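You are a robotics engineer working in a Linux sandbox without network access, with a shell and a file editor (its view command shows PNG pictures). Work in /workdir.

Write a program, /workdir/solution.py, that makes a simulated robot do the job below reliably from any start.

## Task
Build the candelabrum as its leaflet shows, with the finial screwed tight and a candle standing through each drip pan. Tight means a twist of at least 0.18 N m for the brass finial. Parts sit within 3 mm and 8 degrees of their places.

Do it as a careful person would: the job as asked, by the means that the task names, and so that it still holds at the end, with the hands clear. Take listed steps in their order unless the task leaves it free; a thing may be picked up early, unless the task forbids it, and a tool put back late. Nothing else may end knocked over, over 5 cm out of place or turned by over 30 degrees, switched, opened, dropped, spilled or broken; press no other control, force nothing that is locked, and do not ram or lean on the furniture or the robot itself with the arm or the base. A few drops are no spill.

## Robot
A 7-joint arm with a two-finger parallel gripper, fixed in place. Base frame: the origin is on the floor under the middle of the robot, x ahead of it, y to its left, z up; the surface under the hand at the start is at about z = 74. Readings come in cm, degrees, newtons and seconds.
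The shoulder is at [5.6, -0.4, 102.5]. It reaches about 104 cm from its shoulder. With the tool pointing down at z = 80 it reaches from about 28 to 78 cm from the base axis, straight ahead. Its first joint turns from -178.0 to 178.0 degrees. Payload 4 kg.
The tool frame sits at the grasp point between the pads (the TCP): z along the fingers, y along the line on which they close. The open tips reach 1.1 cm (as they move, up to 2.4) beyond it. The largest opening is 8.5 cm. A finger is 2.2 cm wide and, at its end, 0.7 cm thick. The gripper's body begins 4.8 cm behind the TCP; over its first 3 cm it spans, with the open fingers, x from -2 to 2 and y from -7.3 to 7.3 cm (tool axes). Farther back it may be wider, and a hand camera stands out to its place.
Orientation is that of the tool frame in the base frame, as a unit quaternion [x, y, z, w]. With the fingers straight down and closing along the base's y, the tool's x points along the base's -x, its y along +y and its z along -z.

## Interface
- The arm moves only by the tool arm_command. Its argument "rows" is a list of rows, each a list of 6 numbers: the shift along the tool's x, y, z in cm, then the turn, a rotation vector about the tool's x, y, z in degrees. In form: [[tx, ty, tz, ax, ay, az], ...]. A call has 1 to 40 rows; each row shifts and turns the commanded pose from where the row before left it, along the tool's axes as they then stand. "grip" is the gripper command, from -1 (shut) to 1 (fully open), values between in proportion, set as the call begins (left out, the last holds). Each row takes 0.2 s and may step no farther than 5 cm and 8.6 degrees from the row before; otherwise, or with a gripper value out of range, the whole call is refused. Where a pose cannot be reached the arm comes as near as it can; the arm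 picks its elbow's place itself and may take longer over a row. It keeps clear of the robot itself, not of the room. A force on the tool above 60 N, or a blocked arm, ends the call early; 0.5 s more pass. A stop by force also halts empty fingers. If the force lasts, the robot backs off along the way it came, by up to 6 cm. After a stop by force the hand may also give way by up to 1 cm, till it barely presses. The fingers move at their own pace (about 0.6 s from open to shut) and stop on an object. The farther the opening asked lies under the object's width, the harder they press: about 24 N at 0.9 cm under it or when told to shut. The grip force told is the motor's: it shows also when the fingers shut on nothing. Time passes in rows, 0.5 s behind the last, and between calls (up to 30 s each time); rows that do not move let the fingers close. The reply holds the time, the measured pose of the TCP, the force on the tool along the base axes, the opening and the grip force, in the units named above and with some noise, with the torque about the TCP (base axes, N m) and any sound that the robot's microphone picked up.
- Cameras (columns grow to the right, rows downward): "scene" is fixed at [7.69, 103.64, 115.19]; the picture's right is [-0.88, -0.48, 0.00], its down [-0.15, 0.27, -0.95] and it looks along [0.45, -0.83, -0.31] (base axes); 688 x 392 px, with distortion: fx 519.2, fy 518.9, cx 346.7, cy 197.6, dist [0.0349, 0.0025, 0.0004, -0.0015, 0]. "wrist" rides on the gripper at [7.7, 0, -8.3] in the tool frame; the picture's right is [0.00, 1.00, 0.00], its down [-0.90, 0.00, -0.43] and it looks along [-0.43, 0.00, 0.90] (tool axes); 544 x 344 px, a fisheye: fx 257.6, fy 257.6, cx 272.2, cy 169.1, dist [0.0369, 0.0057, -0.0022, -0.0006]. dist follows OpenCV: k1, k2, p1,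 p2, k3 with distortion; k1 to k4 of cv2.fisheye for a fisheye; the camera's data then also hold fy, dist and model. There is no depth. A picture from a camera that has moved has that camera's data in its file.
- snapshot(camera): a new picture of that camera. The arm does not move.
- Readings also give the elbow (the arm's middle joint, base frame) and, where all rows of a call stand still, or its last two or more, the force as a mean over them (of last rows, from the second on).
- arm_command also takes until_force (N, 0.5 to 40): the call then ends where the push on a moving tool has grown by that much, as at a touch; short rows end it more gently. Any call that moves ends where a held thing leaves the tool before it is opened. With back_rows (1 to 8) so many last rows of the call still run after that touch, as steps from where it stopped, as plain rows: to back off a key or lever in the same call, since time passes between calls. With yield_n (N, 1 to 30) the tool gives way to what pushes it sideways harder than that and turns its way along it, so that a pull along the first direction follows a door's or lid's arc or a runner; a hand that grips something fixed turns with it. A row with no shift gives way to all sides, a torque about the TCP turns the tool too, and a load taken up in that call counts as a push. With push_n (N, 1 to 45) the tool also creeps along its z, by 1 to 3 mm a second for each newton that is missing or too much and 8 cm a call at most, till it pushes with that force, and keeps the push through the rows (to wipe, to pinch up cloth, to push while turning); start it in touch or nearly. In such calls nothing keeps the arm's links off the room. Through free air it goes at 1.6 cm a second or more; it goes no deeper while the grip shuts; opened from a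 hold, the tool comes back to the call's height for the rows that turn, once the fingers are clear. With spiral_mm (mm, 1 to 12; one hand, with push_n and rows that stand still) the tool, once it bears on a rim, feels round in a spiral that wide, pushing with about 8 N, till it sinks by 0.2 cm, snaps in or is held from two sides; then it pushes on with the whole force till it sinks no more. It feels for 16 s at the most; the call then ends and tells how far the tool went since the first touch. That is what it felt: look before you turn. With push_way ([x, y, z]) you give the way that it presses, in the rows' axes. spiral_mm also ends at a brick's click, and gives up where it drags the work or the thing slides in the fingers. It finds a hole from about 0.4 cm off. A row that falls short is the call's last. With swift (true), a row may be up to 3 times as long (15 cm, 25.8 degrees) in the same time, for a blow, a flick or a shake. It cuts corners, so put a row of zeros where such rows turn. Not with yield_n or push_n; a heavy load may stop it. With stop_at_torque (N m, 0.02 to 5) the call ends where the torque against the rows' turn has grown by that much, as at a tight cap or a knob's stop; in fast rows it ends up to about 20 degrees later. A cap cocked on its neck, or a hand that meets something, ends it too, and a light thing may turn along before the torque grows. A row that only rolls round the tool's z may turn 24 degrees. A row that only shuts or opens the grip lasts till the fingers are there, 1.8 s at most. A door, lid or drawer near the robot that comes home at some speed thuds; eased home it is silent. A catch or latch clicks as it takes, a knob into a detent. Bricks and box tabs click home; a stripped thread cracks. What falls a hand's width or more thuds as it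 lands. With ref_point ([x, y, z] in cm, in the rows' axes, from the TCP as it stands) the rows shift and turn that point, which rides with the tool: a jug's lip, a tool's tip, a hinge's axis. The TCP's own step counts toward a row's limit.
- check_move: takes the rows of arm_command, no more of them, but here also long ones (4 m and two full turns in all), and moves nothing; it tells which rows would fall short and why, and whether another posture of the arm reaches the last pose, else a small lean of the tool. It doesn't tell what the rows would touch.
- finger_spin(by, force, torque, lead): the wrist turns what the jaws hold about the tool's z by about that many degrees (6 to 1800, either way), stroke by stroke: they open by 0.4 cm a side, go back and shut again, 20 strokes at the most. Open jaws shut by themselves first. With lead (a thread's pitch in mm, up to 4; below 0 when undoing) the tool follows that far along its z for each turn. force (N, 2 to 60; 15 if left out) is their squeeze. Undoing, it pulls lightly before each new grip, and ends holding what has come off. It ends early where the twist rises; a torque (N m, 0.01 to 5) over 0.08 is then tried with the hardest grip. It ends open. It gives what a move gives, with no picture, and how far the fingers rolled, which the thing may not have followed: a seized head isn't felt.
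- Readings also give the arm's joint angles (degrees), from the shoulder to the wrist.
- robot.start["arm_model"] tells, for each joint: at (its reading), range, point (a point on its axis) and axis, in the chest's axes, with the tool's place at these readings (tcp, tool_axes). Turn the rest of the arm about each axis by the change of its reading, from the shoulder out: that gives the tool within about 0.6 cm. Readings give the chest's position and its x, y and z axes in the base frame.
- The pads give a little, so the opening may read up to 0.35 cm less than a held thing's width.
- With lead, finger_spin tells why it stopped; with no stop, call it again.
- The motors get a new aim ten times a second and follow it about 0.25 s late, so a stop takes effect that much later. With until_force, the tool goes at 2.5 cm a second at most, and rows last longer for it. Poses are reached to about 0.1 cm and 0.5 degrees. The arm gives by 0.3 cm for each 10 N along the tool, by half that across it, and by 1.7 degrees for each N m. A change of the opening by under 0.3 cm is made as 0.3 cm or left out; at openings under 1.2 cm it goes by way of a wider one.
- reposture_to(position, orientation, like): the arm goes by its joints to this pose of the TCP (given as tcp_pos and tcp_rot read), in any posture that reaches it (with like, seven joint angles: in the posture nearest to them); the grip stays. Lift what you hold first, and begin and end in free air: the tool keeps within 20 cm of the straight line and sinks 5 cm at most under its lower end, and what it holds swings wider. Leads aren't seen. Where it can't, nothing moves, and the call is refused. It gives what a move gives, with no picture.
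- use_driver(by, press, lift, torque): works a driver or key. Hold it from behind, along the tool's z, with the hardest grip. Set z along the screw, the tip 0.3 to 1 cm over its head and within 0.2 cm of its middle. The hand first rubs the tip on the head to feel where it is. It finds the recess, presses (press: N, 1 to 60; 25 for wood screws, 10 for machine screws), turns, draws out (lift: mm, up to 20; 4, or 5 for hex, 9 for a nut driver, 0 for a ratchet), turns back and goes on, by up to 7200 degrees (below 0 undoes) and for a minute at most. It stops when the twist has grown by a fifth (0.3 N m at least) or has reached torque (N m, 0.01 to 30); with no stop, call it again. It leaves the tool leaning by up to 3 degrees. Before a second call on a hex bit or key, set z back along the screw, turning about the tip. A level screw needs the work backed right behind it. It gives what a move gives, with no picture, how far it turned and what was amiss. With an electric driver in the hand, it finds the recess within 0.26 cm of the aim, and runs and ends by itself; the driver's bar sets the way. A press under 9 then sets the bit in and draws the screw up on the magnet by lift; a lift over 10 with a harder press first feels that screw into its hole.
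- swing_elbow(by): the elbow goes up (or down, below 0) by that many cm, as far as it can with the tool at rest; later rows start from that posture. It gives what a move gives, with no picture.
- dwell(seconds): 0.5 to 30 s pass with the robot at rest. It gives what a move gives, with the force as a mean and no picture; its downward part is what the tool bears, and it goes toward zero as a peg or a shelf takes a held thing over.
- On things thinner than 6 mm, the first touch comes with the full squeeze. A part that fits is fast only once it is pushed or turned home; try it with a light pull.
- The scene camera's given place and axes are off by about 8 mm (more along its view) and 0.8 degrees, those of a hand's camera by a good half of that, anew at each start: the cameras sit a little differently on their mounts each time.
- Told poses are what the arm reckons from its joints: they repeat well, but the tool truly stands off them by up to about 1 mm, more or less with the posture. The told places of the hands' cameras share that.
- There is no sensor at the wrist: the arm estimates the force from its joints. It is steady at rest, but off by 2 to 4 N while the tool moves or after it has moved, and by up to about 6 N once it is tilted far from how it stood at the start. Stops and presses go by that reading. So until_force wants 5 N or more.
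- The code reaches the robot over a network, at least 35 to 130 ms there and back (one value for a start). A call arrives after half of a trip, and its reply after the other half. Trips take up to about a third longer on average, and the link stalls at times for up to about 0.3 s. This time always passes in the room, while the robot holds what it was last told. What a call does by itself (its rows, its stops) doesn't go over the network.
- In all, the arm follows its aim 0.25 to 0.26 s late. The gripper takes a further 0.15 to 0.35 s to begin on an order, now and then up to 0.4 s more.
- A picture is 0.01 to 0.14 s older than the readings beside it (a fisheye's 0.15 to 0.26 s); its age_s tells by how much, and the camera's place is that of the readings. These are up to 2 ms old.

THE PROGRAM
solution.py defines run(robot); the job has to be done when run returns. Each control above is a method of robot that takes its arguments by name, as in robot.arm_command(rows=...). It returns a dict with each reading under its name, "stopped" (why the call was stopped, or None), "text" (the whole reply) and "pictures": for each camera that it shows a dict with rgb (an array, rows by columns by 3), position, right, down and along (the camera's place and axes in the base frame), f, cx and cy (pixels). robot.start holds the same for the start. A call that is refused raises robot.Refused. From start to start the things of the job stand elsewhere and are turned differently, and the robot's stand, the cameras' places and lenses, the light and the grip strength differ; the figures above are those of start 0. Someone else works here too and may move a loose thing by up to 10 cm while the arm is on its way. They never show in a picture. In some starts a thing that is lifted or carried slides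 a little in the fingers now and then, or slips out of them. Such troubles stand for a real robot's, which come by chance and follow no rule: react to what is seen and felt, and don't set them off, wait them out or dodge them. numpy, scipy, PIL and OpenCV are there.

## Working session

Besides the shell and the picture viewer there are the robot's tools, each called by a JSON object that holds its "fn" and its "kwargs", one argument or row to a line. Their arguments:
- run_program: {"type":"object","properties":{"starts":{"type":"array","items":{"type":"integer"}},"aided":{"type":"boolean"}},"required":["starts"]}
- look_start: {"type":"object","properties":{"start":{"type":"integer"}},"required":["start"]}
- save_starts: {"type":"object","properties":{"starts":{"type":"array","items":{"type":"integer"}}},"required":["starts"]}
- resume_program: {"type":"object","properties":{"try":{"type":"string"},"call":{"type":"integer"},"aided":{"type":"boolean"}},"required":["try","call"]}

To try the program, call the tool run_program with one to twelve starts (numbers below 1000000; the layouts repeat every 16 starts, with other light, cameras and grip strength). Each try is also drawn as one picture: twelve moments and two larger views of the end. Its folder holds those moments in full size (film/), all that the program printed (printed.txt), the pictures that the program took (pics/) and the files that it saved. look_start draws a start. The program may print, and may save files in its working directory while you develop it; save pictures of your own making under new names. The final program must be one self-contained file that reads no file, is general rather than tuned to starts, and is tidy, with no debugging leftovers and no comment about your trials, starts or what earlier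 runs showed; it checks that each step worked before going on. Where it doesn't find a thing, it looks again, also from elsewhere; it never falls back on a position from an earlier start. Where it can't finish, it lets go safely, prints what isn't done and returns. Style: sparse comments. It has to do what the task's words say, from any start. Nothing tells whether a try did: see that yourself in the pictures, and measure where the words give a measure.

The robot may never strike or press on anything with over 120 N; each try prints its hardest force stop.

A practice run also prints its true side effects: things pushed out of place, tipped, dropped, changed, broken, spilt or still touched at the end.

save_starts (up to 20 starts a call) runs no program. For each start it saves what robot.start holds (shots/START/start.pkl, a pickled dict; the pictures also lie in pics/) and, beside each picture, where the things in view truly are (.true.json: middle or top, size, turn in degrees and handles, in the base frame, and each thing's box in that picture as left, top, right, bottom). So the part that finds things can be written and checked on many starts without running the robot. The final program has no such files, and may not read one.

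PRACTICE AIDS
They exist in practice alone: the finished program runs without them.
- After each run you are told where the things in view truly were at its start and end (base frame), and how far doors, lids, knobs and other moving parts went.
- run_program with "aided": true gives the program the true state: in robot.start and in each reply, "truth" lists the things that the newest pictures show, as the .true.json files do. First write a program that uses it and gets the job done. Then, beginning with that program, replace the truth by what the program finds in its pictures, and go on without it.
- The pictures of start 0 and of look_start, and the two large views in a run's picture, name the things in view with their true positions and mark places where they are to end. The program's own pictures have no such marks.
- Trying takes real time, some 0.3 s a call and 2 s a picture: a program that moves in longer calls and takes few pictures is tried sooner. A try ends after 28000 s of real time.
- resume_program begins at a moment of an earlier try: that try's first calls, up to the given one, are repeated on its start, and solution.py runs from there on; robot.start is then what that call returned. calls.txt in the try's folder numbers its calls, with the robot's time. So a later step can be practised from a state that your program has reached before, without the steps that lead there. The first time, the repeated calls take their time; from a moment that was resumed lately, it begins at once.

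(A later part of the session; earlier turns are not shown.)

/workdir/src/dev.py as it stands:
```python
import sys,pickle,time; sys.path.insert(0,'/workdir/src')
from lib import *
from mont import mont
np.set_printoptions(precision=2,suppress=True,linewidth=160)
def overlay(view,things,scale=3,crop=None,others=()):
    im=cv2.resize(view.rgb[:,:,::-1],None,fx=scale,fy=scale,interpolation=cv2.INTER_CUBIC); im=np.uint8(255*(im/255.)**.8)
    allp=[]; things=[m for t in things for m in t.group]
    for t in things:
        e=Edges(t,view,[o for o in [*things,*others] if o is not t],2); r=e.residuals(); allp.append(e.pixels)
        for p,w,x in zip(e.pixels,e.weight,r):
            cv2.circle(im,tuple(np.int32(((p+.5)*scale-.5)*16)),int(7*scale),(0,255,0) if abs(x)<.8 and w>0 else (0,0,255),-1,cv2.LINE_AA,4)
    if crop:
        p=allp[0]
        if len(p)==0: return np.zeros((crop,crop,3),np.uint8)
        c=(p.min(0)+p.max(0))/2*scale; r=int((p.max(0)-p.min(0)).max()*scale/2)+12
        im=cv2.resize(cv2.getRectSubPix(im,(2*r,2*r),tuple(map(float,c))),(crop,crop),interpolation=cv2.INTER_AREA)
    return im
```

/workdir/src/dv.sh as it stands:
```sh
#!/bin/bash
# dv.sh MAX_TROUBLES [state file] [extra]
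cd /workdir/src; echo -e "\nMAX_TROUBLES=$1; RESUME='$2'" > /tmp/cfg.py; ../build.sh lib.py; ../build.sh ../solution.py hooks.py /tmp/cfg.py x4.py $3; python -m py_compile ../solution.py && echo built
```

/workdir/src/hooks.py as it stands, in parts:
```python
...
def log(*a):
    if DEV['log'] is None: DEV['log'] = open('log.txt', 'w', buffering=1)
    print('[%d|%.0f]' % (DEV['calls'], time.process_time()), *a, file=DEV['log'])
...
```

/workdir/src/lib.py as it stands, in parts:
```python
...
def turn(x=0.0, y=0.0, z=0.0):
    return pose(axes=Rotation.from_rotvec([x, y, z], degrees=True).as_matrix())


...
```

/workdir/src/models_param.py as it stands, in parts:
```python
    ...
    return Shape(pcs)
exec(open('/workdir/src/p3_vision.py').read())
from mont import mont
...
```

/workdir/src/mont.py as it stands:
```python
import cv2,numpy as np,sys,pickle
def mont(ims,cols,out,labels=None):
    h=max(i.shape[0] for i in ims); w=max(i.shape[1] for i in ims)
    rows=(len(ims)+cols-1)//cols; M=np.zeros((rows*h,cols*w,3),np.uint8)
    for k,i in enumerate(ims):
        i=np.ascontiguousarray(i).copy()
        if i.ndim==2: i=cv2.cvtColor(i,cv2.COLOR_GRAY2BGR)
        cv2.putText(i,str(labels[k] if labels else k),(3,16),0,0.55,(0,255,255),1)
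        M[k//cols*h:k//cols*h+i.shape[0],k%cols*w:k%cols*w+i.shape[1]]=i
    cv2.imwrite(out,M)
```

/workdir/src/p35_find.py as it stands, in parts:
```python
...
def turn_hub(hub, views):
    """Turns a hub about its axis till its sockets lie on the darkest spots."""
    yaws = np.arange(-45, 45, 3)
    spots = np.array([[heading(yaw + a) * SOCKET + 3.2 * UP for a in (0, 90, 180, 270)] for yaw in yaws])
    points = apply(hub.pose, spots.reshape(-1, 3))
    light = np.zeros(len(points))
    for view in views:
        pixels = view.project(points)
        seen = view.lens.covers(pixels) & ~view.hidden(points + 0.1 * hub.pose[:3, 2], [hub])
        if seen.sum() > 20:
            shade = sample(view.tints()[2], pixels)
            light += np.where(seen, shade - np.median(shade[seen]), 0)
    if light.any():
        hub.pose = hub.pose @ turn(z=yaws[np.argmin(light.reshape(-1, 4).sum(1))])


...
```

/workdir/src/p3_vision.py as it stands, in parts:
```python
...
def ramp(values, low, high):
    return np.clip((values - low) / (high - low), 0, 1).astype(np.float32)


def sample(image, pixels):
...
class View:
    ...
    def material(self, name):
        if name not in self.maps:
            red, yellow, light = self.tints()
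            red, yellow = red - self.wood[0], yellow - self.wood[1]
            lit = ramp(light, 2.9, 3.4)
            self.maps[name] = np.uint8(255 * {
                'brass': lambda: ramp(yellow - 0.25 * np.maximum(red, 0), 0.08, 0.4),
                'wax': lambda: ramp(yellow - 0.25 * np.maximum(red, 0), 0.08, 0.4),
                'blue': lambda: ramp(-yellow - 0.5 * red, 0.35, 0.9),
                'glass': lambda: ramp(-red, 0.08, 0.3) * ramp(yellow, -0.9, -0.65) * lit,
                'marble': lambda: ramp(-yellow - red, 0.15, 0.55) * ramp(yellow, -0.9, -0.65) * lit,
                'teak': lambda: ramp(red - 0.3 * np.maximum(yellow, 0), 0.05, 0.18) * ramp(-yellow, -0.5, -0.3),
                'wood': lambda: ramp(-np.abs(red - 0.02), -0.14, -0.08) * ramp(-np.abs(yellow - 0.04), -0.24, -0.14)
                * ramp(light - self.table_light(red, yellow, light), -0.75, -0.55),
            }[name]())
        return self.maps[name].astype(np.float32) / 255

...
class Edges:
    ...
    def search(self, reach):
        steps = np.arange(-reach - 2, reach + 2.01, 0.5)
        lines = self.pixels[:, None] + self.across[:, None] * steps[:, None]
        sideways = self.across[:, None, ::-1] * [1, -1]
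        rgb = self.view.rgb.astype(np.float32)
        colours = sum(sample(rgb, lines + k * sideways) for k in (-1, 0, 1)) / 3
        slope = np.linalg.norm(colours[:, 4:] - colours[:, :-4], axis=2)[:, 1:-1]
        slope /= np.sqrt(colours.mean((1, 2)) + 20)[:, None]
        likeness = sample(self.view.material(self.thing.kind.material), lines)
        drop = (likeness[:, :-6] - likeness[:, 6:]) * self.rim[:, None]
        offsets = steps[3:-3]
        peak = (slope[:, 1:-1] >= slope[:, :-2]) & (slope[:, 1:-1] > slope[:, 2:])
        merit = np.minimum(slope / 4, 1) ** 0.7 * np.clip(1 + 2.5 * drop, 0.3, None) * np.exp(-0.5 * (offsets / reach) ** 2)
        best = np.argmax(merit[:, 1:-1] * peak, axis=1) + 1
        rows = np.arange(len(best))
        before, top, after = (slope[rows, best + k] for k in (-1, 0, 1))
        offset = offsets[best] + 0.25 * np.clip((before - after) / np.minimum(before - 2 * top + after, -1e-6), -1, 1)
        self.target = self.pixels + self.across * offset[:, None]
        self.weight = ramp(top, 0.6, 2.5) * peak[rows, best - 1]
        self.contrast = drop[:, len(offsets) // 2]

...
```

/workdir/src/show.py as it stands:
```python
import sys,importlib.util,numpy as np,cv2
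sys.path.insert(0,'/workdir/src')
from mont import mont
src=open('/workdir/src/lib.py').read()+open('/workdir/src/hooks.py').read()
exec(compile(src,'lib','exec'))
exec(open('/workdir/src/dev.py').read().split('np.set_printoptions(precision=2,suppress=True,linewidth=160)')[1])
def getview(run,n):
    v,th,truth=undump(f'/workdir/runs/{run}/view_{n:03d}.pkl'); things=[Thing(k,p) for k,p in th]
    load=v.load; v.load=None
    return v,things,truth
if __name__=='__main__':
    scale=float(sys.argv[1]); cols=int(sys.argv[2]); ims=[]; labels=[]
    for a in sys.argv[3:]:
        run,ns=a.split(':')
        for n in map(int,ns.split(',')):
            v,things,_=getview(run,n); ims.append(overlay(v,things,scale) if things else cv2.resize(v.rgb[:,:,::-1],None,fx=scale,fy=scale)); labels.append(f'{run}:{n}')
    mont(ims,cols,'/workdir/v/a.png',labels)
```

```bash
cd /workdir; sed -n '/STOCK/,$p' runs/011_start2/log.txt | grep -v "  look\|CHECKP" | cut -c1-210 | head -90
```

```text
[43|14] STOCK lacking []
[43|16] PLAN stem at [51.09  5.68 77.86] tilt 0 cost 1.6 (pick lean 50 roll -0, o1.6, b5) -> GOAL
[44|16]     repost {} t84 [52.46  9.84 97.91] F [ 1.1 -0.7 -0.6] M [ 0.2  -0.1  -0.15] o 8.51 g 0.0   [  39.   53.   19.   58.   21.  106. -131.]
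[45|16]     arm_co {'rows': 2, 'grip': 0.5411764705882354} t86 [52.46  9.84 97.92] F [ 1.3 -0.6 -0.7] M [ 0.19 -0.08 -0.16] o 6.59 g 0.1  mean force: [1.28, -0.73, -0.59] 
[48|16]     arm_co {'rows': 7} t89 [52.47  9.9  81.78] F [ 0.9 -2.5 -0.4] M [ 0.39 -0.21 -0.16] o 6.59 g 0.0   
[49|16]     arm_co {'rows': 1} t90 [52.49  9.89 81.95] F [ 0.8 -2.5 -0.9] M [ 0.28 -0.18 -0.22] o 6.59 g 0.1   
[52|16]     arm_co {'rows': 2} t92 [52.21  8.76 80.89] F [ 0.4 -1.2 -0.1] M [ 0.3  -0.11 -0.1 ] o 6.59 g 0.1   
[53|16]     arm_co {'rows': 9, 'until_force': 9} t95 [51.22  6.19 78.66] F [-0.1 -0.9 -0.2] M [ 0.32 -0.22  0.  ] o 6.59 g 0.1   
[54|16]     arm_co {'rows': 2, 'grip': -1.0} t97 [51.25  6.22 78.66] F [ 0.7 -1.1 -0.8] M [ 0.25 -0.14 -0.1 ] o 4.92 g 33.6  mean force: [0.68, -1.06, -0.69] 
[55|16]     arm_co {'rows': 2, 'grip': -1.0} t98 [51.25  6.22 78.66] F [ 0.6 -1.  -0.9] M [ 0.23 -0.14 -0.1 ] o 4.92 g 33.2  mean force: [0.61, -0.99, -0.83] 
[56|16]     arm_co {'rows': 3} t99 [51.23  6.22 81.18] F [ 0.9 -1.6 -2.8] M [ 0.16 -0.12 -0.16] o 4.92 g 34.0   
[56|16] PICKED moved [-0.02 -0.03  0.  ] open 4.92
[56|16] PUT stem [64.56  1.9  78.27] lean 50
[57|17]     arm_co {'rows': 8} t102 [ 51.3    6.26 100.55] F [-0.4 -0.8 -2.4] M [ 0.16 -0.32 -0.05] o 4.92 g 33.2   
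[58|17]     repost {} t104 [ 68.53   9.3  100.55] F [-0.7 -0.7 -4.2] M [-0.18 -0.26  0.07] o 4.92 g 32.9   [  33.   63.   19.   30.   31.  103. -103.]
[60|17]   held q 0.77 grip pt [0.04 0.03 0.76] axis [ 0.77  0.   -0.64] x [-0.32 -0.87 -0.38] world [68.55  8.76 95.87] tilt 0.2
[60|17]   sight base [64.54  1.88 74.  ] yaw 4.7 q 0.74 goal [64.54  1.88 78.3 ]
[61|17]     arm_co {'rows': 8} t107 [64.52  2.52 99.82] F [-0.3 -0.6 -2.3] M [ 0.2  -0.21  0.04] o 4.92 g 33.6   
[62|17]     arm_co {'rows': 2} t108 [64.57  2.48 98.47] F [-0.5 -0.8 -1.2] M [ 0.41 -0.33  0.15] o 4.92 g 33.7   
[63|17]     arm_co {'rows': 1} t109 [64.48  2.49 98.45] F [ 0.5 -1.  -1.7] M [ 0.4  -0.2   0.02] o 4.92 g 34.2   
[64|17]     arm_co {'rows': 1} t110 [64.49  2.49 98.4 ] F [ 0.9 -1.6 -2.5] M [ 0.22 -0.13 -0.04] o 4.92 g 33.7   
[64|17] LOWER h 15.44
[65|17]     arm_co {'rows': 34, 'until_force': 7} t117 [64.5   2.56 95.07] F [-0.6 -4.2 -0.4] M [ 0.24  0.   -0.04] o 4.92 g 33.5   
[66|17]     arm_co {'rows': 29, 'until_force': 9} t124 [64.48  2.49 83.52] F [-0.4 -0.2 -1.3] M [ 0.39 -0.21  0.04] o 4.92 g 33.8   
[67|17]     arm_co {'rows': 11, 'until_force': 7} t127 [64.52  2.53 83.08] F [-0.5 -1.4 -0.3] M [ 0.38 -0.27  0.2 ] o 4.92 g 33.8 stopped in row 11: the force on the tool changed by as much as was asked; the co
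[67|17] LOWERED h 0.12
[69|17]   held q 0.75 grip pt [0.01 0.02 0.8 ] axis [ 0.76  0.01 -0.65] x [-0.31 -0.87 -0.38] world [64.6   1.95 78.3 ] tilt 0.6
[70|17]     arm_co {'rows': 2, 'grip': 0.44705882352941195} t130 [64.51  2.53 83.08] F [-0.7 -1.6 -0.7] M [ 0.39 -0.26  0.19] o 6.19 g 0.1  mean force: [-0.63, -1.57, -0.73] 
[71|17]     arm_co {'rows': 5} t131 [64.19  6.34 86.31] F [ 0.2 -1.6 -2.2] M [ 0.16 -0.3  -0.14] o 6.19 g 0.1   
[73|17] SEATED stem q 0.80 off [ 0.08 -0.03 -0.07] tilt 0.3
[73|20] PLAN hub at [ 38.34 -13.86  75.59] tilt 0 cost 2.2 (pick lean 30 roll -0, o1.6, b5) -> GOAL
[74|20]     arm_co {'rows': 5} t137 [64.17  6.34 97.95] F [-1.  -1.5 -0.7] M [ 0.18 -0.41  0.05] o 6.19 g 0.1   
[75|20]     repost {} t140 [ 41.39 -13.61  97.82] F [-0.7  0.6  1.4] M [ 0.09 -0.35  0.12] o 6.19 g 0.0   [   2.   35.   26.   81.   -0.   94. -151.]
[76|20]     arm_co {'rows': 2, 'grip': 0.7411764705882353} t141 [ 41.35 -13.58  97.77] F [0.2 1.  1.5] M [ 0.12 -0.26  0.14] o 7.39 g 0.0  mean force: [-0.01, 0.85, 1.51] 
[78|20]   GONE [array([ 38.34, -13.86,  75.59])]
[78|20] TROUBLE something is no longer where it was [array([ 38.34, -13.86,  75.59])]
[79|20]     repost {} t146 [32.76 -9.26 99.2 ] F [-0.3  0.9 -1.2] M [-0.05 -0.34 -0.09] o 7.39 g 0.0   [   3.   -9.   -1.  131.   28.   50. -113.]
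[82|20]     repost {} t151 [ 34.95 -11.21  98.68] F [ 0.   0.9 -0.1] M [-0.17 -0.14  0.  ] o 7.39 g 0.1   [ -3.  -4.   8. 124.  14.  49. -57.]
[83|20]     repost {} t154 [ 37.05 -13.33  98.11] F [-0.2  1.6 -0.9] M [-0.2  -0.2   0.02] o 7.39 g 0.0   [ -8.   0.  16. 121.  -0.  47.   1.]
[86|20]     repost {} t159 [ 34.06 -13.22  98.67] F [-1.8  0.3 -0.2] M [ 0.04 -0.47 -0.04] o 7.39 g 0.0   [-23.  -4.  13. 124. -14.  49.  56.]
[87|20]     repost {} t163 [ 31.1  -12.98  99.2 ] F [-0.3 -0.6  1.1] M [ 0.2  -0.13 -0.08] o 7.39 g 0.0   [-46.  -9.   4. 131. -27.  50. 114.]
[89|22] STOCK lacking []
[89|24] PLAN hub at [ 38.31 -13.88  75.59] tilt 0 cost 2.2 (pick lean 30 roll 0, o1.6, b5) -> GOAL
[90|24]     repost {} t172 [ 33.17 -12.7   98.86] F [-2.1  0.5  0. ] M [-0.12 -0.45 -0.1 ] o 7.39 g 0.0   [-44.  -1.  -7. 121. -14.  56.  53.]
[91|24]     repost {} t176 [ 35.32 -12.34  98.44] F [-1.8  0.9  0.5] M [-0.03 -0.55  0.08] o 7.39 g 0.1   [-24.   6.  -0. 113.  -0.  61.  -8.]
[92|24]     repost {} t180 [ 37.42 -11.84  98.4 ] F [-1.1 -0.5  0.2] M [ 0.15 -0.4   0.04] o 7.39 g 0.1   [ -8.  12.   1. 107.  14.  67. -69.]
[93|24]     repost {} t184 [ 39.58 -11.18  97.81] F [0.9 0.7 0.3] M [ 0.02 -0.01  0.02] o 7.39 g 0.1   [   5.   20.    1.  104.   27.   73. -130.]
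[94|24]     arm_co {'rows': 2, 'grip': 0.7411764705882353} t185 [ 39.58 -11.17  97.81] F [0.7 0.7 0.5] M [ 0.02 -0.03  0.02] o 7.39 g 0.0  mean force: [0.79, 0.66, 0.38] 
[96|24]   GONE [array([ 38.31, -13.88,  75.59])]
[96|24] TROUBLE something is no longer where it was [array([ 38.31, -13.88,  75.59])]
[97|25]     repost {} t188 [32.66 -9.27 99.27] F [ 1.2  0.  -1.1] M [ 0.09 -0.02 -0.16] o 7.39 g 0.0   [   3.   -9.   -1.  131.   28.   50. -113.]
[100|25]     repost {} t193 [ 34.92 -11.29  98.68] F [-0.6  0.5  0.5] M [-0.04 -0.26  0.1 ] o 7.39 g 0.0   [ -8.  -4.   3. 124.  14.  48. -57.]
[101|25]     repost {} t197 [ 37.05 -13.36  98.12] F [-0.4  1.5 -0.1] M [-0.11 -0.26  0.02] o 7.39 g 0.0   [-13.   0.  11. 121.  -1.  47.   1.]
[104|25]     repost {} t202 [ 34.11 -13.24  98.71] F [-1.6  0.5  0.3] M [ 0.09 -0.36 -0.04] o 7.39 g 0.1   [-27.  -4.   8. 124. -14.  49.  57.]
[105|25]     repost {} t205 [ 31.13 -13.05  99.22] F [-1.3  1.6 -0.7] M [-0.09 -0.44 -0.21] o 7.39 g 0.0   [-46.  -9.   4. 131. -27.  50. 113.]
[107|26] STOCK lacking []
[107|29] PLAN hub at [ 38.3  -13.87  75.58] tilt 0 cost 2.2 (pick lean 30 roll 0, o1.6, b5) -> GOAL
[108|29]     repost {} t215 [ 33.61 -13.39  98.91] F [-1.9  2.1  0.9] M [-0.35 -0.51 -0.14] o 7.39 g 0.1   [-44.   3.  -1. 118. -20.  60.  46.]
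[109|29]     repost {} t219 [ 36.16 -13.64  98.5 ] F [-2.2  1.9  1.4] M [-0.36 -0.51 -0.17] o 7.39 g 0.0   [-23.  13.  13. 106. -13.  72. -19.]
[110|29]     repost {} t223 [ 38.72 -13.61  98.7 ] F [-0.3  0.3  1.8] M [-0.04 -0.22 -0.03] o 7.39 g 0.2   [ -9.  22.  20.  93.  -7.  82. -86.]
[111|29]     repost {} t227 [ 41.32 -13.59  97.79] F [-0.2  0.4  3.1] M [ 0.04 -0.42 -0.08] o 7.39 g 0.1   [   2.   35.   27.   81.   -1.   94. -150.]
[112|29]     arm_co {'rows': 2, 'grip': 0.7411764705882353} t228 [ 41.32 -13.6   97.8 ] F [-0.4  0.5  3. ] M [ 0.04 -0.44 -0.09] o 7.39 g 0.0  mean force: [-0.31, 0.35, 2.99] 
[114|29]   GONE [array([ 38.3 , -13.87,  75.58])]
[114|29] TROUBLE something is no longer where it was [array([ 38.3 , -13.87,  75.58])]
[114|29] Traceback (most recent call last):
  File "solution.py", line 2168, in run
    job.build()
    ~~~~~~~~~^^
  File "solution.py", line 2013, in build
    self.recover(trouble, self.open_goals())
    ~~~~~~~~~~~~^^^^^^^^^^^^^^^^^^^^^^^^^^^^
  File "solution.py", line 2140, in g
    f(self, *a, **k); return g0(self, *a, **k)
    ~^^^^^^^^^^^^^^^
  File "solution.py", line 2157, in _recover
    if DEV['troubles'] > MAX_TROUBLES: raise SystemExit
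                                       ^^^^^^^^^^^^^^^^
SystemExit
```

```bash
cd /workdir; for r in 2 14; do grep -B2 -m1 GONE runs/011_start$r/log.txt | grep look; done; cd src; python show.py 1.5 2 011_start2:18,19 011_start14:18,19 && echo ok
```

```text
[78|20]   look 19
[78|20]   look 19
ok
```

View /workdir/v/a.png

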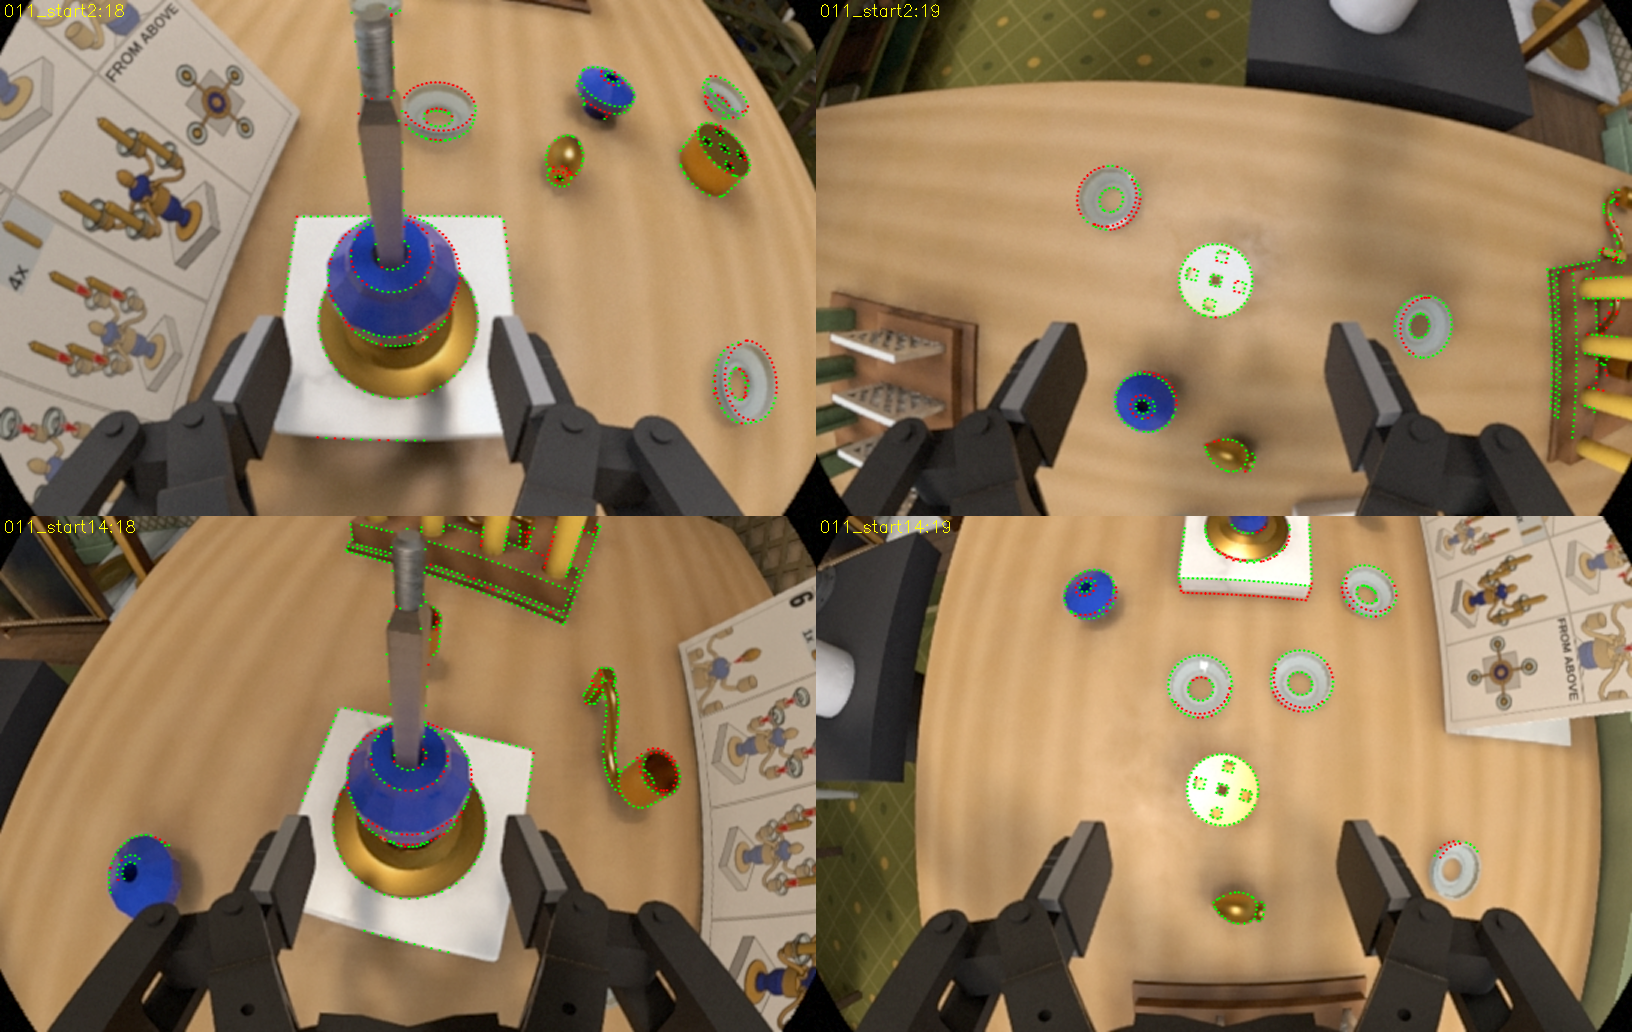

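```bash
cd /workdir/src; python - <<'E'
s=open('p3_vision.py').read()
s=s.replace("""                'wax': lambda: ramp(yellow""","""                'gleaming brass': lambda: np.maximum(self.material('brass'), ramp(light, 5.44, 5.52)),
                'wax': lambda: ramp(yellow""")
s=s.replace("likeness = sample(self.view.material(self.thing.kind.material), lines)","likeness = sample(self.view.material(self.thing.kind.material.replace('brass', 'gleaming brass')), lines)")
open('p3_vision.py','w').write(s)
s=open('p35_find.py').read()
s=s.replace("""    if light.any():
        hub.pose = hub.pose @ turn(z=yaws[np.argmin(light.reshape(-1, 4).sum(1))])""","""    light = light.reshape(-1, 4).sum(1)
    if light.min() < light[yaws == 0][0] - 1.0:
        hub.pose = hub.pose @ turn(z=yaws[np.argmin(light)])""")
open('p35_find.py','w').write(s)
E
cat > lg.sh <<'E'
#!/bin/bash
# lg.sh RUN [pattern to drop]
grep -v "  look\|CHECKP\|LOWER h" /workdir/runs/$1/log.txt | awk '!/^\[[0-9|]*\]     (repost|arm_co)/ || /stopped|click|sound|thud|left the/' | sed -E 's/: the force on the tool changed by as much as was asked.*/ FORCE/; s/  +/ /g' | grep -v "${2:-XXXX}" | cut -c1-${W:-170}
E
chmod +x lg.sh; ./dv.sh 3
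```

```text
built
```

{"fn": "run_program", "kwargs": {
  "starts": [2,14],
  "aided": true
}}

```text
start 2: the program ran to its end; ended at 468 s after 291 calls; force stops 0; side effects: gd arm3 is still touched; picture: runs/012_start2/film.png
truly, at the start (base frame, cm): marble base middle [64.5, 1.8, 83.7], turned -175.0 degrees; blue glass stem middle [51.1, 5.6, 77.3], turned 33.0 degrees; brass arm hub middle [38.3, -13.9, 75.6], turned -10.0 degrees; blue glass crown middle [48.9, -18.8, 76.0], turned 79.0 degrees; brass candle arm middle [27.4, 35.9, 75.4], turned 169.0 degrees; glass drip pan middle [63.0, -14.7, 75.0], turned -92.0 degrees; short yellow candle middle [36.3, 25.3, 80.7], turned -79.0 degrees; brass candle arm middle [41.1, 31.3, 77.5], turned 8.0 degrees; glass drip pan middle [40.9, 5.0, 75.0], turned 32.0 degrees; short yellow candle middle [42.2, 26.4, 80.7], turned -79.0 degrees; brass candle arm middle [48.7, 47.9, 76.7], turned 5.0 degrees; glass drip pan middle [70.2, -31.1, 75.0], turned 90.0 degrees; short yellow candle middle [48.1, 27.5, 80.7], turned -79.0 degrees; brass candle arm middle [74.1, 36.7, 76.7], turned 66.0 degrees; glass drip pan middle [32.1, -23.9, 75.0], turned 25.0 degrees; short yellow candle middle [54.0, 28.5, 80.7], turned -79.0 degrees
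truly, at the end (base frame, cm): marble base middle [64.5, 1.8, 83.7], turned -175.0 degrees; blue glass stem middle [64.6, 1.8, 81.7], turned -7.0 degrees; brass arm hub middle [64.5, 1.9, 86.6], turned 95.0 degrees; blue glass crown middle [48.9, -18.8, 76.0], turned 79.0 degrees; brass candle arm middle [27.4, 35.9, 75.4], turned 169.0 degrees; glass drip pan middle [63.0, -14.7, 75.0], turned -92.0 degrees; short yellow candle middle [36.3, 25.2, 80.7], turned -80.0 degrees; brass candle arm middle [64.0, 8.4, 88.7], turned 95.0 degrees; glass drip pan middle [40.9, 5.0, 75.0], turned 32.0 degrees; short yellow candle middle [42.2, 26.3, 80.7], turned -80.0 degrees; brass candle arm middle [65.0, -4.6, 88.7], turned -85.0 degrees; glass drip pan middle [70.2, -31.1, 75.0], turned 90.0 degrees; short yellow candle middle [48.1, 27.4, 80.7], turned -79.0 degrees; brass candle arm middle [71.0, 2.5, 93.0], turned 4.0 degrees; glass drip pan middle [32.1, -23.9, 75.0], turned 25.0 degrees; short yellow candle middle [54.0, 28.5, 80.7], turned -79.0 degrees
riders 4 troubles 3 cpu 33

start 14: the program ran to its end; ended at 611 s after 348 calls; force stops 0; side effects: gd crown is still touched; picture: runs/012_start14/film.png
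truly, at the start (base frame, cm): marble base middle [61.2, 11.8, 83.7], turned -93.0 degrees; blue glass stem middle [42.7, 17.3, 77.3], turned 86.0 degrees; brass arm hub middle [58.7, -13.8, 75.6], turned -105.0 degrees; blue glass crown middle [46.0, 4.8, 76.0], turned 160.0 degrees; brass candle arm middle [50.6, 53.4, 75.5], turned -14.0 degrees; glass drip pan middle [65.8, -4.1, 75.0], turned 126.0 degrees; short yellow candle middle [52.2, 41.0, 80.7], turned -107.0 degrees; brass candle arm middle [63.0, 45.1, 77.5], turned 149.0 degrees; glass drip pan middle [56.7, -4.6, 75.0], turned -167.0 degrees; short yellow candle middle [57.9, 39.3, 80.7], turned -107.0 degrees; brass candle arm middle [58.5, 28.2, 76.7], turned -78.0 degrees; glass drip pan middle [81.0, -21.8, 75.0], turned 134.0 degrees; short yellow candle middle [63.7, 37.6, 80.7], turned -107.0 degrees; brass candle arm middle [74.0, 20.0, 76.7], turned -75.0 degrees; glass drip pan middle [73.3, 5.8, 75.0], turned 140.0 degrees; short yellow candle middle [69.4, 35.9, 80.7], turned -107.0 degrees
truly, at the end (base frame, cm): marble base middle [61.2, 11.8, 83.7], turned -93.0 degrees; blue glass stem middle [61.1, 11.8, 81.7], turned 55.0 degrees; brass arm hub middle [61.2, 11.8, 86.6], turned -93.0 degrees; blue glass crown middle [61.0, 12.0, 97.0], turned -170.0 degrees; brass candle arm middle [54.7, 12.2, 88.7], turned 177.0 degrees; glass drip pan middle [65.8, -4.1, 75.0], turned 126.0 degrees; short yellow candle middle [52.2, 41.0, 80.7], turned -107.0 degrees; brass candle arm middle [61.5, 18.3, 88.7], turned 87.0 degrees; glass drip pan middle [56.7, -4.6, 75.0], turned -167.0 degrees; short yellow candle middle [57.9, 39.3, 80.7], turned -107.0 degrees; brass candle arm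 middle [60.8, 5.3, 88.7], turned -93.0 degrees; glass drip pan middle [81.0, -21.8, 75.0], turned 134.0 degrees; short yellow candle middle [63.7, 37.6, 80.7], turned -107.0 degrees; brass candle arm middle [67.7, 11.5, 88.7], turned -3.0 degrees; glass drip pan middle [73.3, 5.8, 75.0], turned 140.0 degrees; short yellow candle middle [69.4, 35.9, 80.7], turned -107.0 degrees
riders 6 troubles 3 cpu 71
```

```bash
cd /workdir/src; ./lg.sh 012_start2 | sed -n '/PLAN hub/,/Traceb/p' | head -70; echo; ./lg.sh 012_start14 "sight base\|PICKED\|held q 0.[6-9]" | sed -n '/PLAN hub/,/Traceb/p' | head -70
```

```text
[76|19] PLAN hub at [ 38.32 -13.86 75.59] tilt 0 cost 2.2 (pick lean 30 roll -0, o1.6, b5) -> GOAL
[93|20] PICKED moved [ 0.01 0. -0.02] open 5.76
[93|20] PUT hub [64.57 1.87 84.88] lean 30
[97|20] held q 0.84 grip pt [0.03 0.05 1.08] axis [ 0.49 -0. -0.87] x [-0.84 -0.26 -0.47] world [61.75 6.64 95.78] tilt 0.5
[97|20] sight base [64.5 1.91 73.99] yaw 4.9 q 0.86 goal [64.5 1.91 84.89]
[100|21] held q 0.57 grip pt [0.03 0.04 1.09] axis [ 0.5 0. -0.87] x [-0.79 -0.41 -0.45] world [64.53 7.41 95.23] tilt 0.7
[100|21] sight base [64.51 1.92 73.99] yaw 4.8 q 0.86 goal [64.51 1.92 84.89]
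[105|21] arm_co {'rows': 34, 'until_force': 7} t200 [64.23 2.41 94.17] F [-0.7 0.7 -1.6] M [ 0.13 -0.18 0.23] o 5.76 g 33.6 stopped in row 28 FORCE
[105|21] LOWERED h 6.45
[107|21] held q 0.57 grip pt [0.02 0.04 1.09] axis [ 0.5 0.01 -0.87] x [-0.8 -0.38 -0.46] world [64.49 1.93 91.26] tilt 0.2
[111|21] held q 0.81 grip pt [0.03 0.05 1.08] axis [ 0.5 -0.01 -0.87] x [-0.84 -0.26 -0.48] world [61.76 6.73 95.17] tilt 0.9
[111|21] sight base [64.52 1.93 73.99] yaw 5.0 q 0.85 goal [64.51 1.92 84.89]
[118|21] arm_co {'rows': 12, 'until_force': 7} t224 [64.32 2.45 87.77] F [-2. -1.8 -2.5] M [ 0.23 -0.12 0.09] o 5.76 g 33.6 stopped in row 12 FORCE
[118|21] LOWERED h 0.05
[120|21] held q 0.80 grip pt [0.02 0.04 1.09] axis [ 0.49 -0. -0.87] x [-0.84 -0.27 -0.48] world [64.49 1.95 84.9 ] tilt 0.2
[124|21] SEATED hub q 0.77 off [-0.02 0.05 -0.03] tilt 0.6
[124|23] PLAN arm at [44.79 31.88 78.64] tilt 4 cost 0.4 (pick lean -4 roll 4, o1.6, b5) -> GOAL
[138|23] PICKED moved [-0. 0.1 0.06] open 2.89
[138|23] PUT arm [64.32 3.9 88.07] lean -0
[143|23] held q 0.76 grip pt [0.11 0.05 1.06] axis [ 0. -0. -1.] x [ 0. -1. 0.] world [61.72 2.38 98.17] tilt 0.3
[143|24] sight base [64.54 1.94 73.99] yaw 4.6 q 0.78 goal [64.37 3.89 88.08]
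[146|24] held q 0.74 grip pt [0.11 0.06 1.06] axis [ 0. -0. -1.] x [ 0.01 -1. 0. ] world [61.72 2.45 92.11] tilt 0.5
[146|24] sight base [64.51 1.88 73.99] yaw 4.7 q 0.80 goal [64.34 3.82 88.06]
[151|24] arm_co {'rows': 35, 'until_force': 7} t275 [63.54 12.07 91.6 ] F [-1.4 2.7 1.8] M [-0.48 -0.56 0.16] o 2.89 g 33.8 stopped in row 33 FORCE
[151|24] LOWERED h 0.07
[153|24] held q 0.73 grip pt [0.12 0.06 1.06] axis [ 0. 0. -1.] x [ 0.01 -1. -0. ] world [64.34 3.79 88.08] tilt 0.5
[157|24] SEATED arm q 0.52 off [ 0.08 0.07 -0.04] tilt 1.0
[157|26] PLAN arm at [52.51 47.81 77.85] tilt 17 cost 0.9 (pick lean 17 roll -8, o1.6, b5) -> GOAL
[171|26] PICKED moved [-0. -0.02 0.06] open 2.79
[171|26] PUT arm [64.66 -0.09 88.08] lean 0
[175|26] held q 0.71 grip pt [-0.03 0.06 1.08] axis [ 0.02 0.01 -1. ] x [0.25 0.97 0.02] world [61.62 -0.1 98.28] tilt 1.0
[175|26] sight base [64.51 1.96 73.99] yaw 5.2 q 0.78 goal [64.66 0.07 88.06]
[178|26] held q 0.73 grip pt [-0.03 0.07 1.06] axis [ 0.02 0.01 -1. ] x [0.25 0.97 0.02] world [61.69 0.13 92.17] tilt 0.1
[178|27] sight base [64.51 1.92 73.99] yaw 5.1 q 0.78 goal [64.64 0.05 88.05]
[183|27] arm_co {'rows': 35, 'until_force': 7} t322 [65.33 -8.18 91.82] F [-0.2 1.8 1.9] M [-0.08 -0.21 0. ] o 2.79 g 33.9 stopped in row 30 FORCE
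[183|27] LOWERED h 0.20
[185|27] held q 0.68 grip pt [-0.03 0.07 1.07] axis [ 0.02 0.02 -1. ] x [0.25 0.97 0.02] world [64.63 -0.02 88.2 ] tilt 0.4
[189|27] NOT SEATED arm q 0.40 off [ 0.18 -0.13 0.2 ] tilt 1.6
[189|27] TROUBLE the arm does not sit right [array([65.31, -8.25, 90.55])]
[202|27] SEATED arm q 0.66 off [-0.04 -0.16 -0.24] tilt 1.4
[202|27] STOCK lacking []
[202|28] PLAN arm at [75.64 40.35 77.94] tilt 5 cost 1.3 (pick lean 40 roll 4, o1.6, b5) -> GOAL
[217|29] PICKED moved [-0.01 0.02 0.02] open 2.79
[217|29] PUT arm [66.49 2.15 88.04] lean 40
[221|29] held q 0.60 grip pt [-0.16 -0.05 1.17] axis [ 0.64 -0.05 -0.76] x [ 0.17 -0.97 0.2 ] world [66.42 7.61 98.28] tilt 2.9
[221|29] sight base [64.5 1.89 73.99] yaw 5.4 q 0.75 goal [66.45 2.09 88.04]
[224|29] held q 0.65 grip pt [-0.23 -0.09 1.25] axis [ 0.65 -0.08 -0.76] x [ 0.14 -0.96 0.22] world [66.38 7.63 92.33] tilt 2.3
[224|30] sight base [64.47 1.88 73.99] yaw 5.3 q 0.79 goal [66.4 2.06 88.03]
[229|30] arm_co {'rows': 35, 'until_force': 7} t402 [74.13 3.4 92.56] F [ 0.1 -1. -2. ] M [ 0.02 -0.08 0.14] o 2.79 g 34.0 stopped in row 23 FORCE
[229|30] LOWERED h 1.06
[231|30] held q 0.61 grip pt [-0.31 -0.12 1.32] axis [ 0.64 -0.09 -0.76] x [ 0.14 -0.96 0.23] world [66.31 2.08 89. ] tilt 1.6
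[235|30] held q 0.59 grip pt [-0.27 -0.1 1.29] axis [ 0.65 -0.09 -0.76] x [ 0.15 -0.96 0.24] world [66.36 7.65 92.01] tilt 0.4
[235|30] sight base [64.5 1.9 73.99] yaw 5.4 q 0.78 goal [66.43 2.09 88.03]
[240|30] arm_co {'rows': 34, 'until_force': 7} t414 [74.22 3.31 94.17] F [-1.7 -0.1 -1. ] M [ 0.02 -0.14 0.31] o 2.79 g 33.9 stopped in row 8 FORCE
[240|30] LOWERED h 2.57
[242|30] held q 0.62 grip pt [-0.29 -0.1 1.31] axis [ 0.64 -0.08 -0.76] x [ 0.14 -0.96 0.22] world [66.45 2. 90.45] tilt 0.5
[246|30] held q 0.58 grip pt [-0.3 -0.12 1.32] axis [ 0.64 -0.1 -0.76] x [ 0.13 -0.96 0.23] world [66.38 7.65 92.2 ] tilt 1.3
[246|31] sight base [64.51 1.91 73.98] yaw 5.3 q 0.79 goal [66.43 2.09 88.02]
[251|31] arm_co {'rows': 34, 'until_force': 7} t426 [74.18 3.32 94.24] F [-1.2 0. -1.1] M [-0.06 -0.25 0.12] o 2.79 g 33.6 stopped in row 6 FORCE
[251|31] LOWERED h 2.62
[253|31] held q 0.62 grip pt [-0.28 -0.09 1.32] axis [ 0.64 -0.08 -0.76] x [ 0.15 -0.96 0.22] world [66.42 2.17 90.45] tilt 0.4
[254|31] TROUBLE the arm does not go home []
[254|31] STOCK lacking []
[254|31] PUT arm [66.43 2.09 88.02] lean 41
[258|31] held q 0.59 grip pt [-0.29 -0.12 1.31] axis [ 0.64 -0.1 -0.76] x [ 0.13 -0.96 0.23] world [66.39 7.6 98.27] tilt 1.8
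[258|31] sight base [64.5 1.9 73.99] yaw 5.3 q 0.76 goal [66.44 2.09 88.03]
[261|31] held q 0.57 grip pt [-0.24 -0.08 1.27] axis [ 0.65 -0.08 -0.76] x [ 0.14 -0.96 0.22] world [66.49 7.69 92. ] tilt 1.0
[261|32] sight base [64.46 1.92 73.98] yaw 5.3 q 0.79 goal [66.4 2.1 88.02]
[266|32] arm_co {'rows': 34, 'until_force': 7} t442 [74.27 3.34 94.13] F [-0.5 -0.5 0. ] M [ 0.02 -0.08 0.24] o 2.79 g 34.0 stopped in row 8 FORCE
[266|32] LOWERED h 2.59

[73|19] PLAN hub at [ 58.7 -13.79 75.58] tilt 0 cost 2.0 (pick lean 30 roll 0, o1.6, b5) -> GOAL
[87|19] PUT hub [61.17 11.71 84.88] lean 30
[101|20] arm_co {'rows': 11, 'until_force': 7} t180 [61.23 11.31 87.8 ] F [ 1.5 -0.9 -3.7] M [0.11 0.26 0.36] o 5.77 g 22.7 stopped in row 11 FORCE
[101|20] LOWERED h 0.10
[107|20] SEATED hub q 0.83 off [-0.05 0.06 -0. ] tilt 0.8
[107|28] PLAN arm at [59.35 24.55 77.9 ] tilt 5 cost 0.1 (pick lean 5 roll -5, o1.6, b5) -> GOAL
[122|28] PUT arm [61.06 9.76 88.07] lean -0
[134|29] arm_co {'rows': 35, 'until_force': 7} t236 [60.48 1.65 91.58] F [ 1.2 0.6 -0.1] M [0.21 0.22 0.17] o 2.87 g 22.4 stopped in row 32 FORCE
[134|29] LOWERED h 0.11
[140|29] SEATED arm q 0.51 off [ 0.14 -0.14 0.1 ] tilt 1.1
[140|34] PLAN arm at [74.98 16.42 77.88] tilt 4 cost 0.1 (pick lean 11 roll -4, o1.6, b5) -> GOAL
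[154|34] PUT arm [63.07 11.69 88.05] lean 10
[167|35] arm_co {'rows': 34, 'until_force': 7} t287 [71.27 10.87 91.41] F [ 1.3 -1. 2. ] M [ 0.27 -0.12 0.27] o 2.87 g 23.0 stopped in row 29 FORCE
[167|35] LOWERED h 0.16
[173|35] SEATED arm q 0.55 off [ 0.02 -0.02 0.03] tilt 1.0
[173|38] PLAN arm at [59.77 47.05 78.76] tilt 4 cost 0.8 (pick lean 11 roll 4, o1.6, b5) -> GOAL
[187|38] PUT arm [61.2 13.63 88.07] lean 10
[199|39] arm_co {'rows': 35, 'until_force': 7} t336 [61.48 21.85 91.73] F [ 1.2 -0.1 -0.5] M [ 0.08 -0.03 0.27] o 2.87 g 22.8 stopped in row 33 FORCE
[199|39] LOWERED h 0.02
[201|39] held q 0.58 grip pt [-0.01 0.01 1.03] axis [ 0.18 -0.01 -0.98] x [ 0. -1. 0.01] world [61.19 13.64 88.12] tilt 0.8
[205|39] SEATED arm q 0.76 off [-0.04 0.15 -0.29] tilt 1.7
[205|42] PLAN arm at [53.72 51.07 76.2 ] tilt 86 cost 4.1 (pick lean 21 roll 15, o1.6, b5) -> GOAL
[219|42] PUT arm [59.18 11.79 88.09] lean -71
[234|43] LOWERED h -0.17
[240|43] NOT SEATED arm q 0.32 off [-0.12 -0.09 0.1 ] tilt 1.3
[240|43] TROUBLE the arm does not sit right [array([51.03, 12.16, 90.33])]
[253|43] SEATED arm q 0.62 off [-0.09 -0.04 -0.26] tilt 0.9
[253|43] STOCK lacking []
[253|44] PLAN crown at [46.04 4.82 76.58] tilt 0 cost 0.8 (pick lean 0 roll 0, o1.6, b5) -> GOAL
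[268|44] PUT crown [61.23 11.83 88.05] lean 0
[279|45] arm_co {'rows': 12, 'until_force': 7} t474 [61.17 11.85 91.65] F [ 2. -1.2 0.4] M [0.2 0.26 0.28] o 5.14 g 23.2 stopped in row 10 FORCE
[279|45] LOWERED h 0.37
[281|49] held q 0.47 grip pt [0.12 0.02 0.56] axis [ 0.01 0. -1. ] x [-0.25 -0.97 -0.01] world [61.19 11.7 88.37] tilt 0.1
[292|49] arm_co {'rows': 11, 'until_force': 7} t499 [61.13 11.79 91.61] F [ 0.6 -0.4 0. ] M [ 0.26 -0.01 0.18] o 5.14 g 23.1 stopped in row 10 FORCE
[292|49] LOWERED h 0.34
[294|53] held q 0.47 grip pt [0.12 0.02 0.56] axis [ 0.02 0. -1. ] x [-0.25 -0.97 -0.01] world [61.17 11.68 88.36] tilt 0.3
[305|53] arm_co {'rows': 13, 'until_force': 7} t525 [61.14 11.82 91.63] F [ 2.6 -2.7 0.6] M [0.31 0.08 0.19] o 5.14 g 23.0 stopped in row 13 FORCE
[305|53] LOWERED h 0.36
[307|57] held q 0.48 grip pt [0.12 0.02 0.56] axis [ 0.02 0. -1. ] x [-0.25 -0.97 -0.01] world [61.18 11.7 88.36] tilt 0.1
[308|57] TROUBLE the crown does not go home []
[308|57] STOCK lacking []
[308|57] PUT crown [61.16 11.81 88.04] lean 1
[319|58] arm_co {'rows': 12, 'until_force': 7} t552 [61.14 11.82 91.62] F [ 0.7 -1.4 0.3] M [0.21 0.19 0.19] o 5.14 g 22.8 stopped in row 12 FORCE
[319|58] LOWERED h 0.35
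[321|63] held q 0.47 grip pt [0.12 0.02 0.56] axis [ 0.02 0. -1. ] x [-0.25 -0.97 -0.01] world [61.18 11.69 88.34] tilt 0.2
[332|64] arm_co {'rows': 13, 'until_force': 7} t579 [61.14 11.83 91.63] F [ 1.2 -2.2 -0.5] M [0.18 0.03 0.15] o 5.14 g 22.9 stopped in row 12 FORCE
[332|64] LOWERED h 0.35
[334|67] held q 0.47 grip pt [0.11 0.02 0.57] axis [ 0.02 0.01 -1. ] x [-0.25 -0.97 -0.01] world [61.18 11.69 88.35] tilt 0.2
[345|67] arm_co {'rows': 13, 'until_force': 7} t604 [61.14 11.83 91.63] F [ 2.6 -1.5 0.9] M [0.31 0.21 0.26] o 5.14 g 22.4 stopped in row 10 FORCE
[345|67] LOWERED h 0.37
[347|71] held q 0.48 grip pt [0.12 0.02 0.56] axis [ 0.02 0.01 -1. ] x [-0.25 -0.97 -0.01] world [61.18 11.73 88.35] tilt 0.3
[348|71] TROUBLE the crown does not go home []
[348|71] Traceback (most recent call last):
```

```bash
cd /workdir; grep "  look" runs/012_start2/log.txt | grep "^\[\(224\|231\|189\|146\)|"; grep "  look" runs/012_start14/log.txt | grep "^\[\(27[0-9]\|281\|240\|22[0-9]\)|"
```

```text
[146|24]   look 30
[189|27]   look 38
[224|29]   look 45
[231|30]   look 46
[225|42]   look 45
[228|42]   look 46
[240|43]   look 48
[272|44]   look 54
[281|45]   look 55
```

```bash
cd /workdir/src; python show.py 1.5 2 012_start2:30,45,46,38 012_start14:46,55 && echo ok
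```

```text
ok
```

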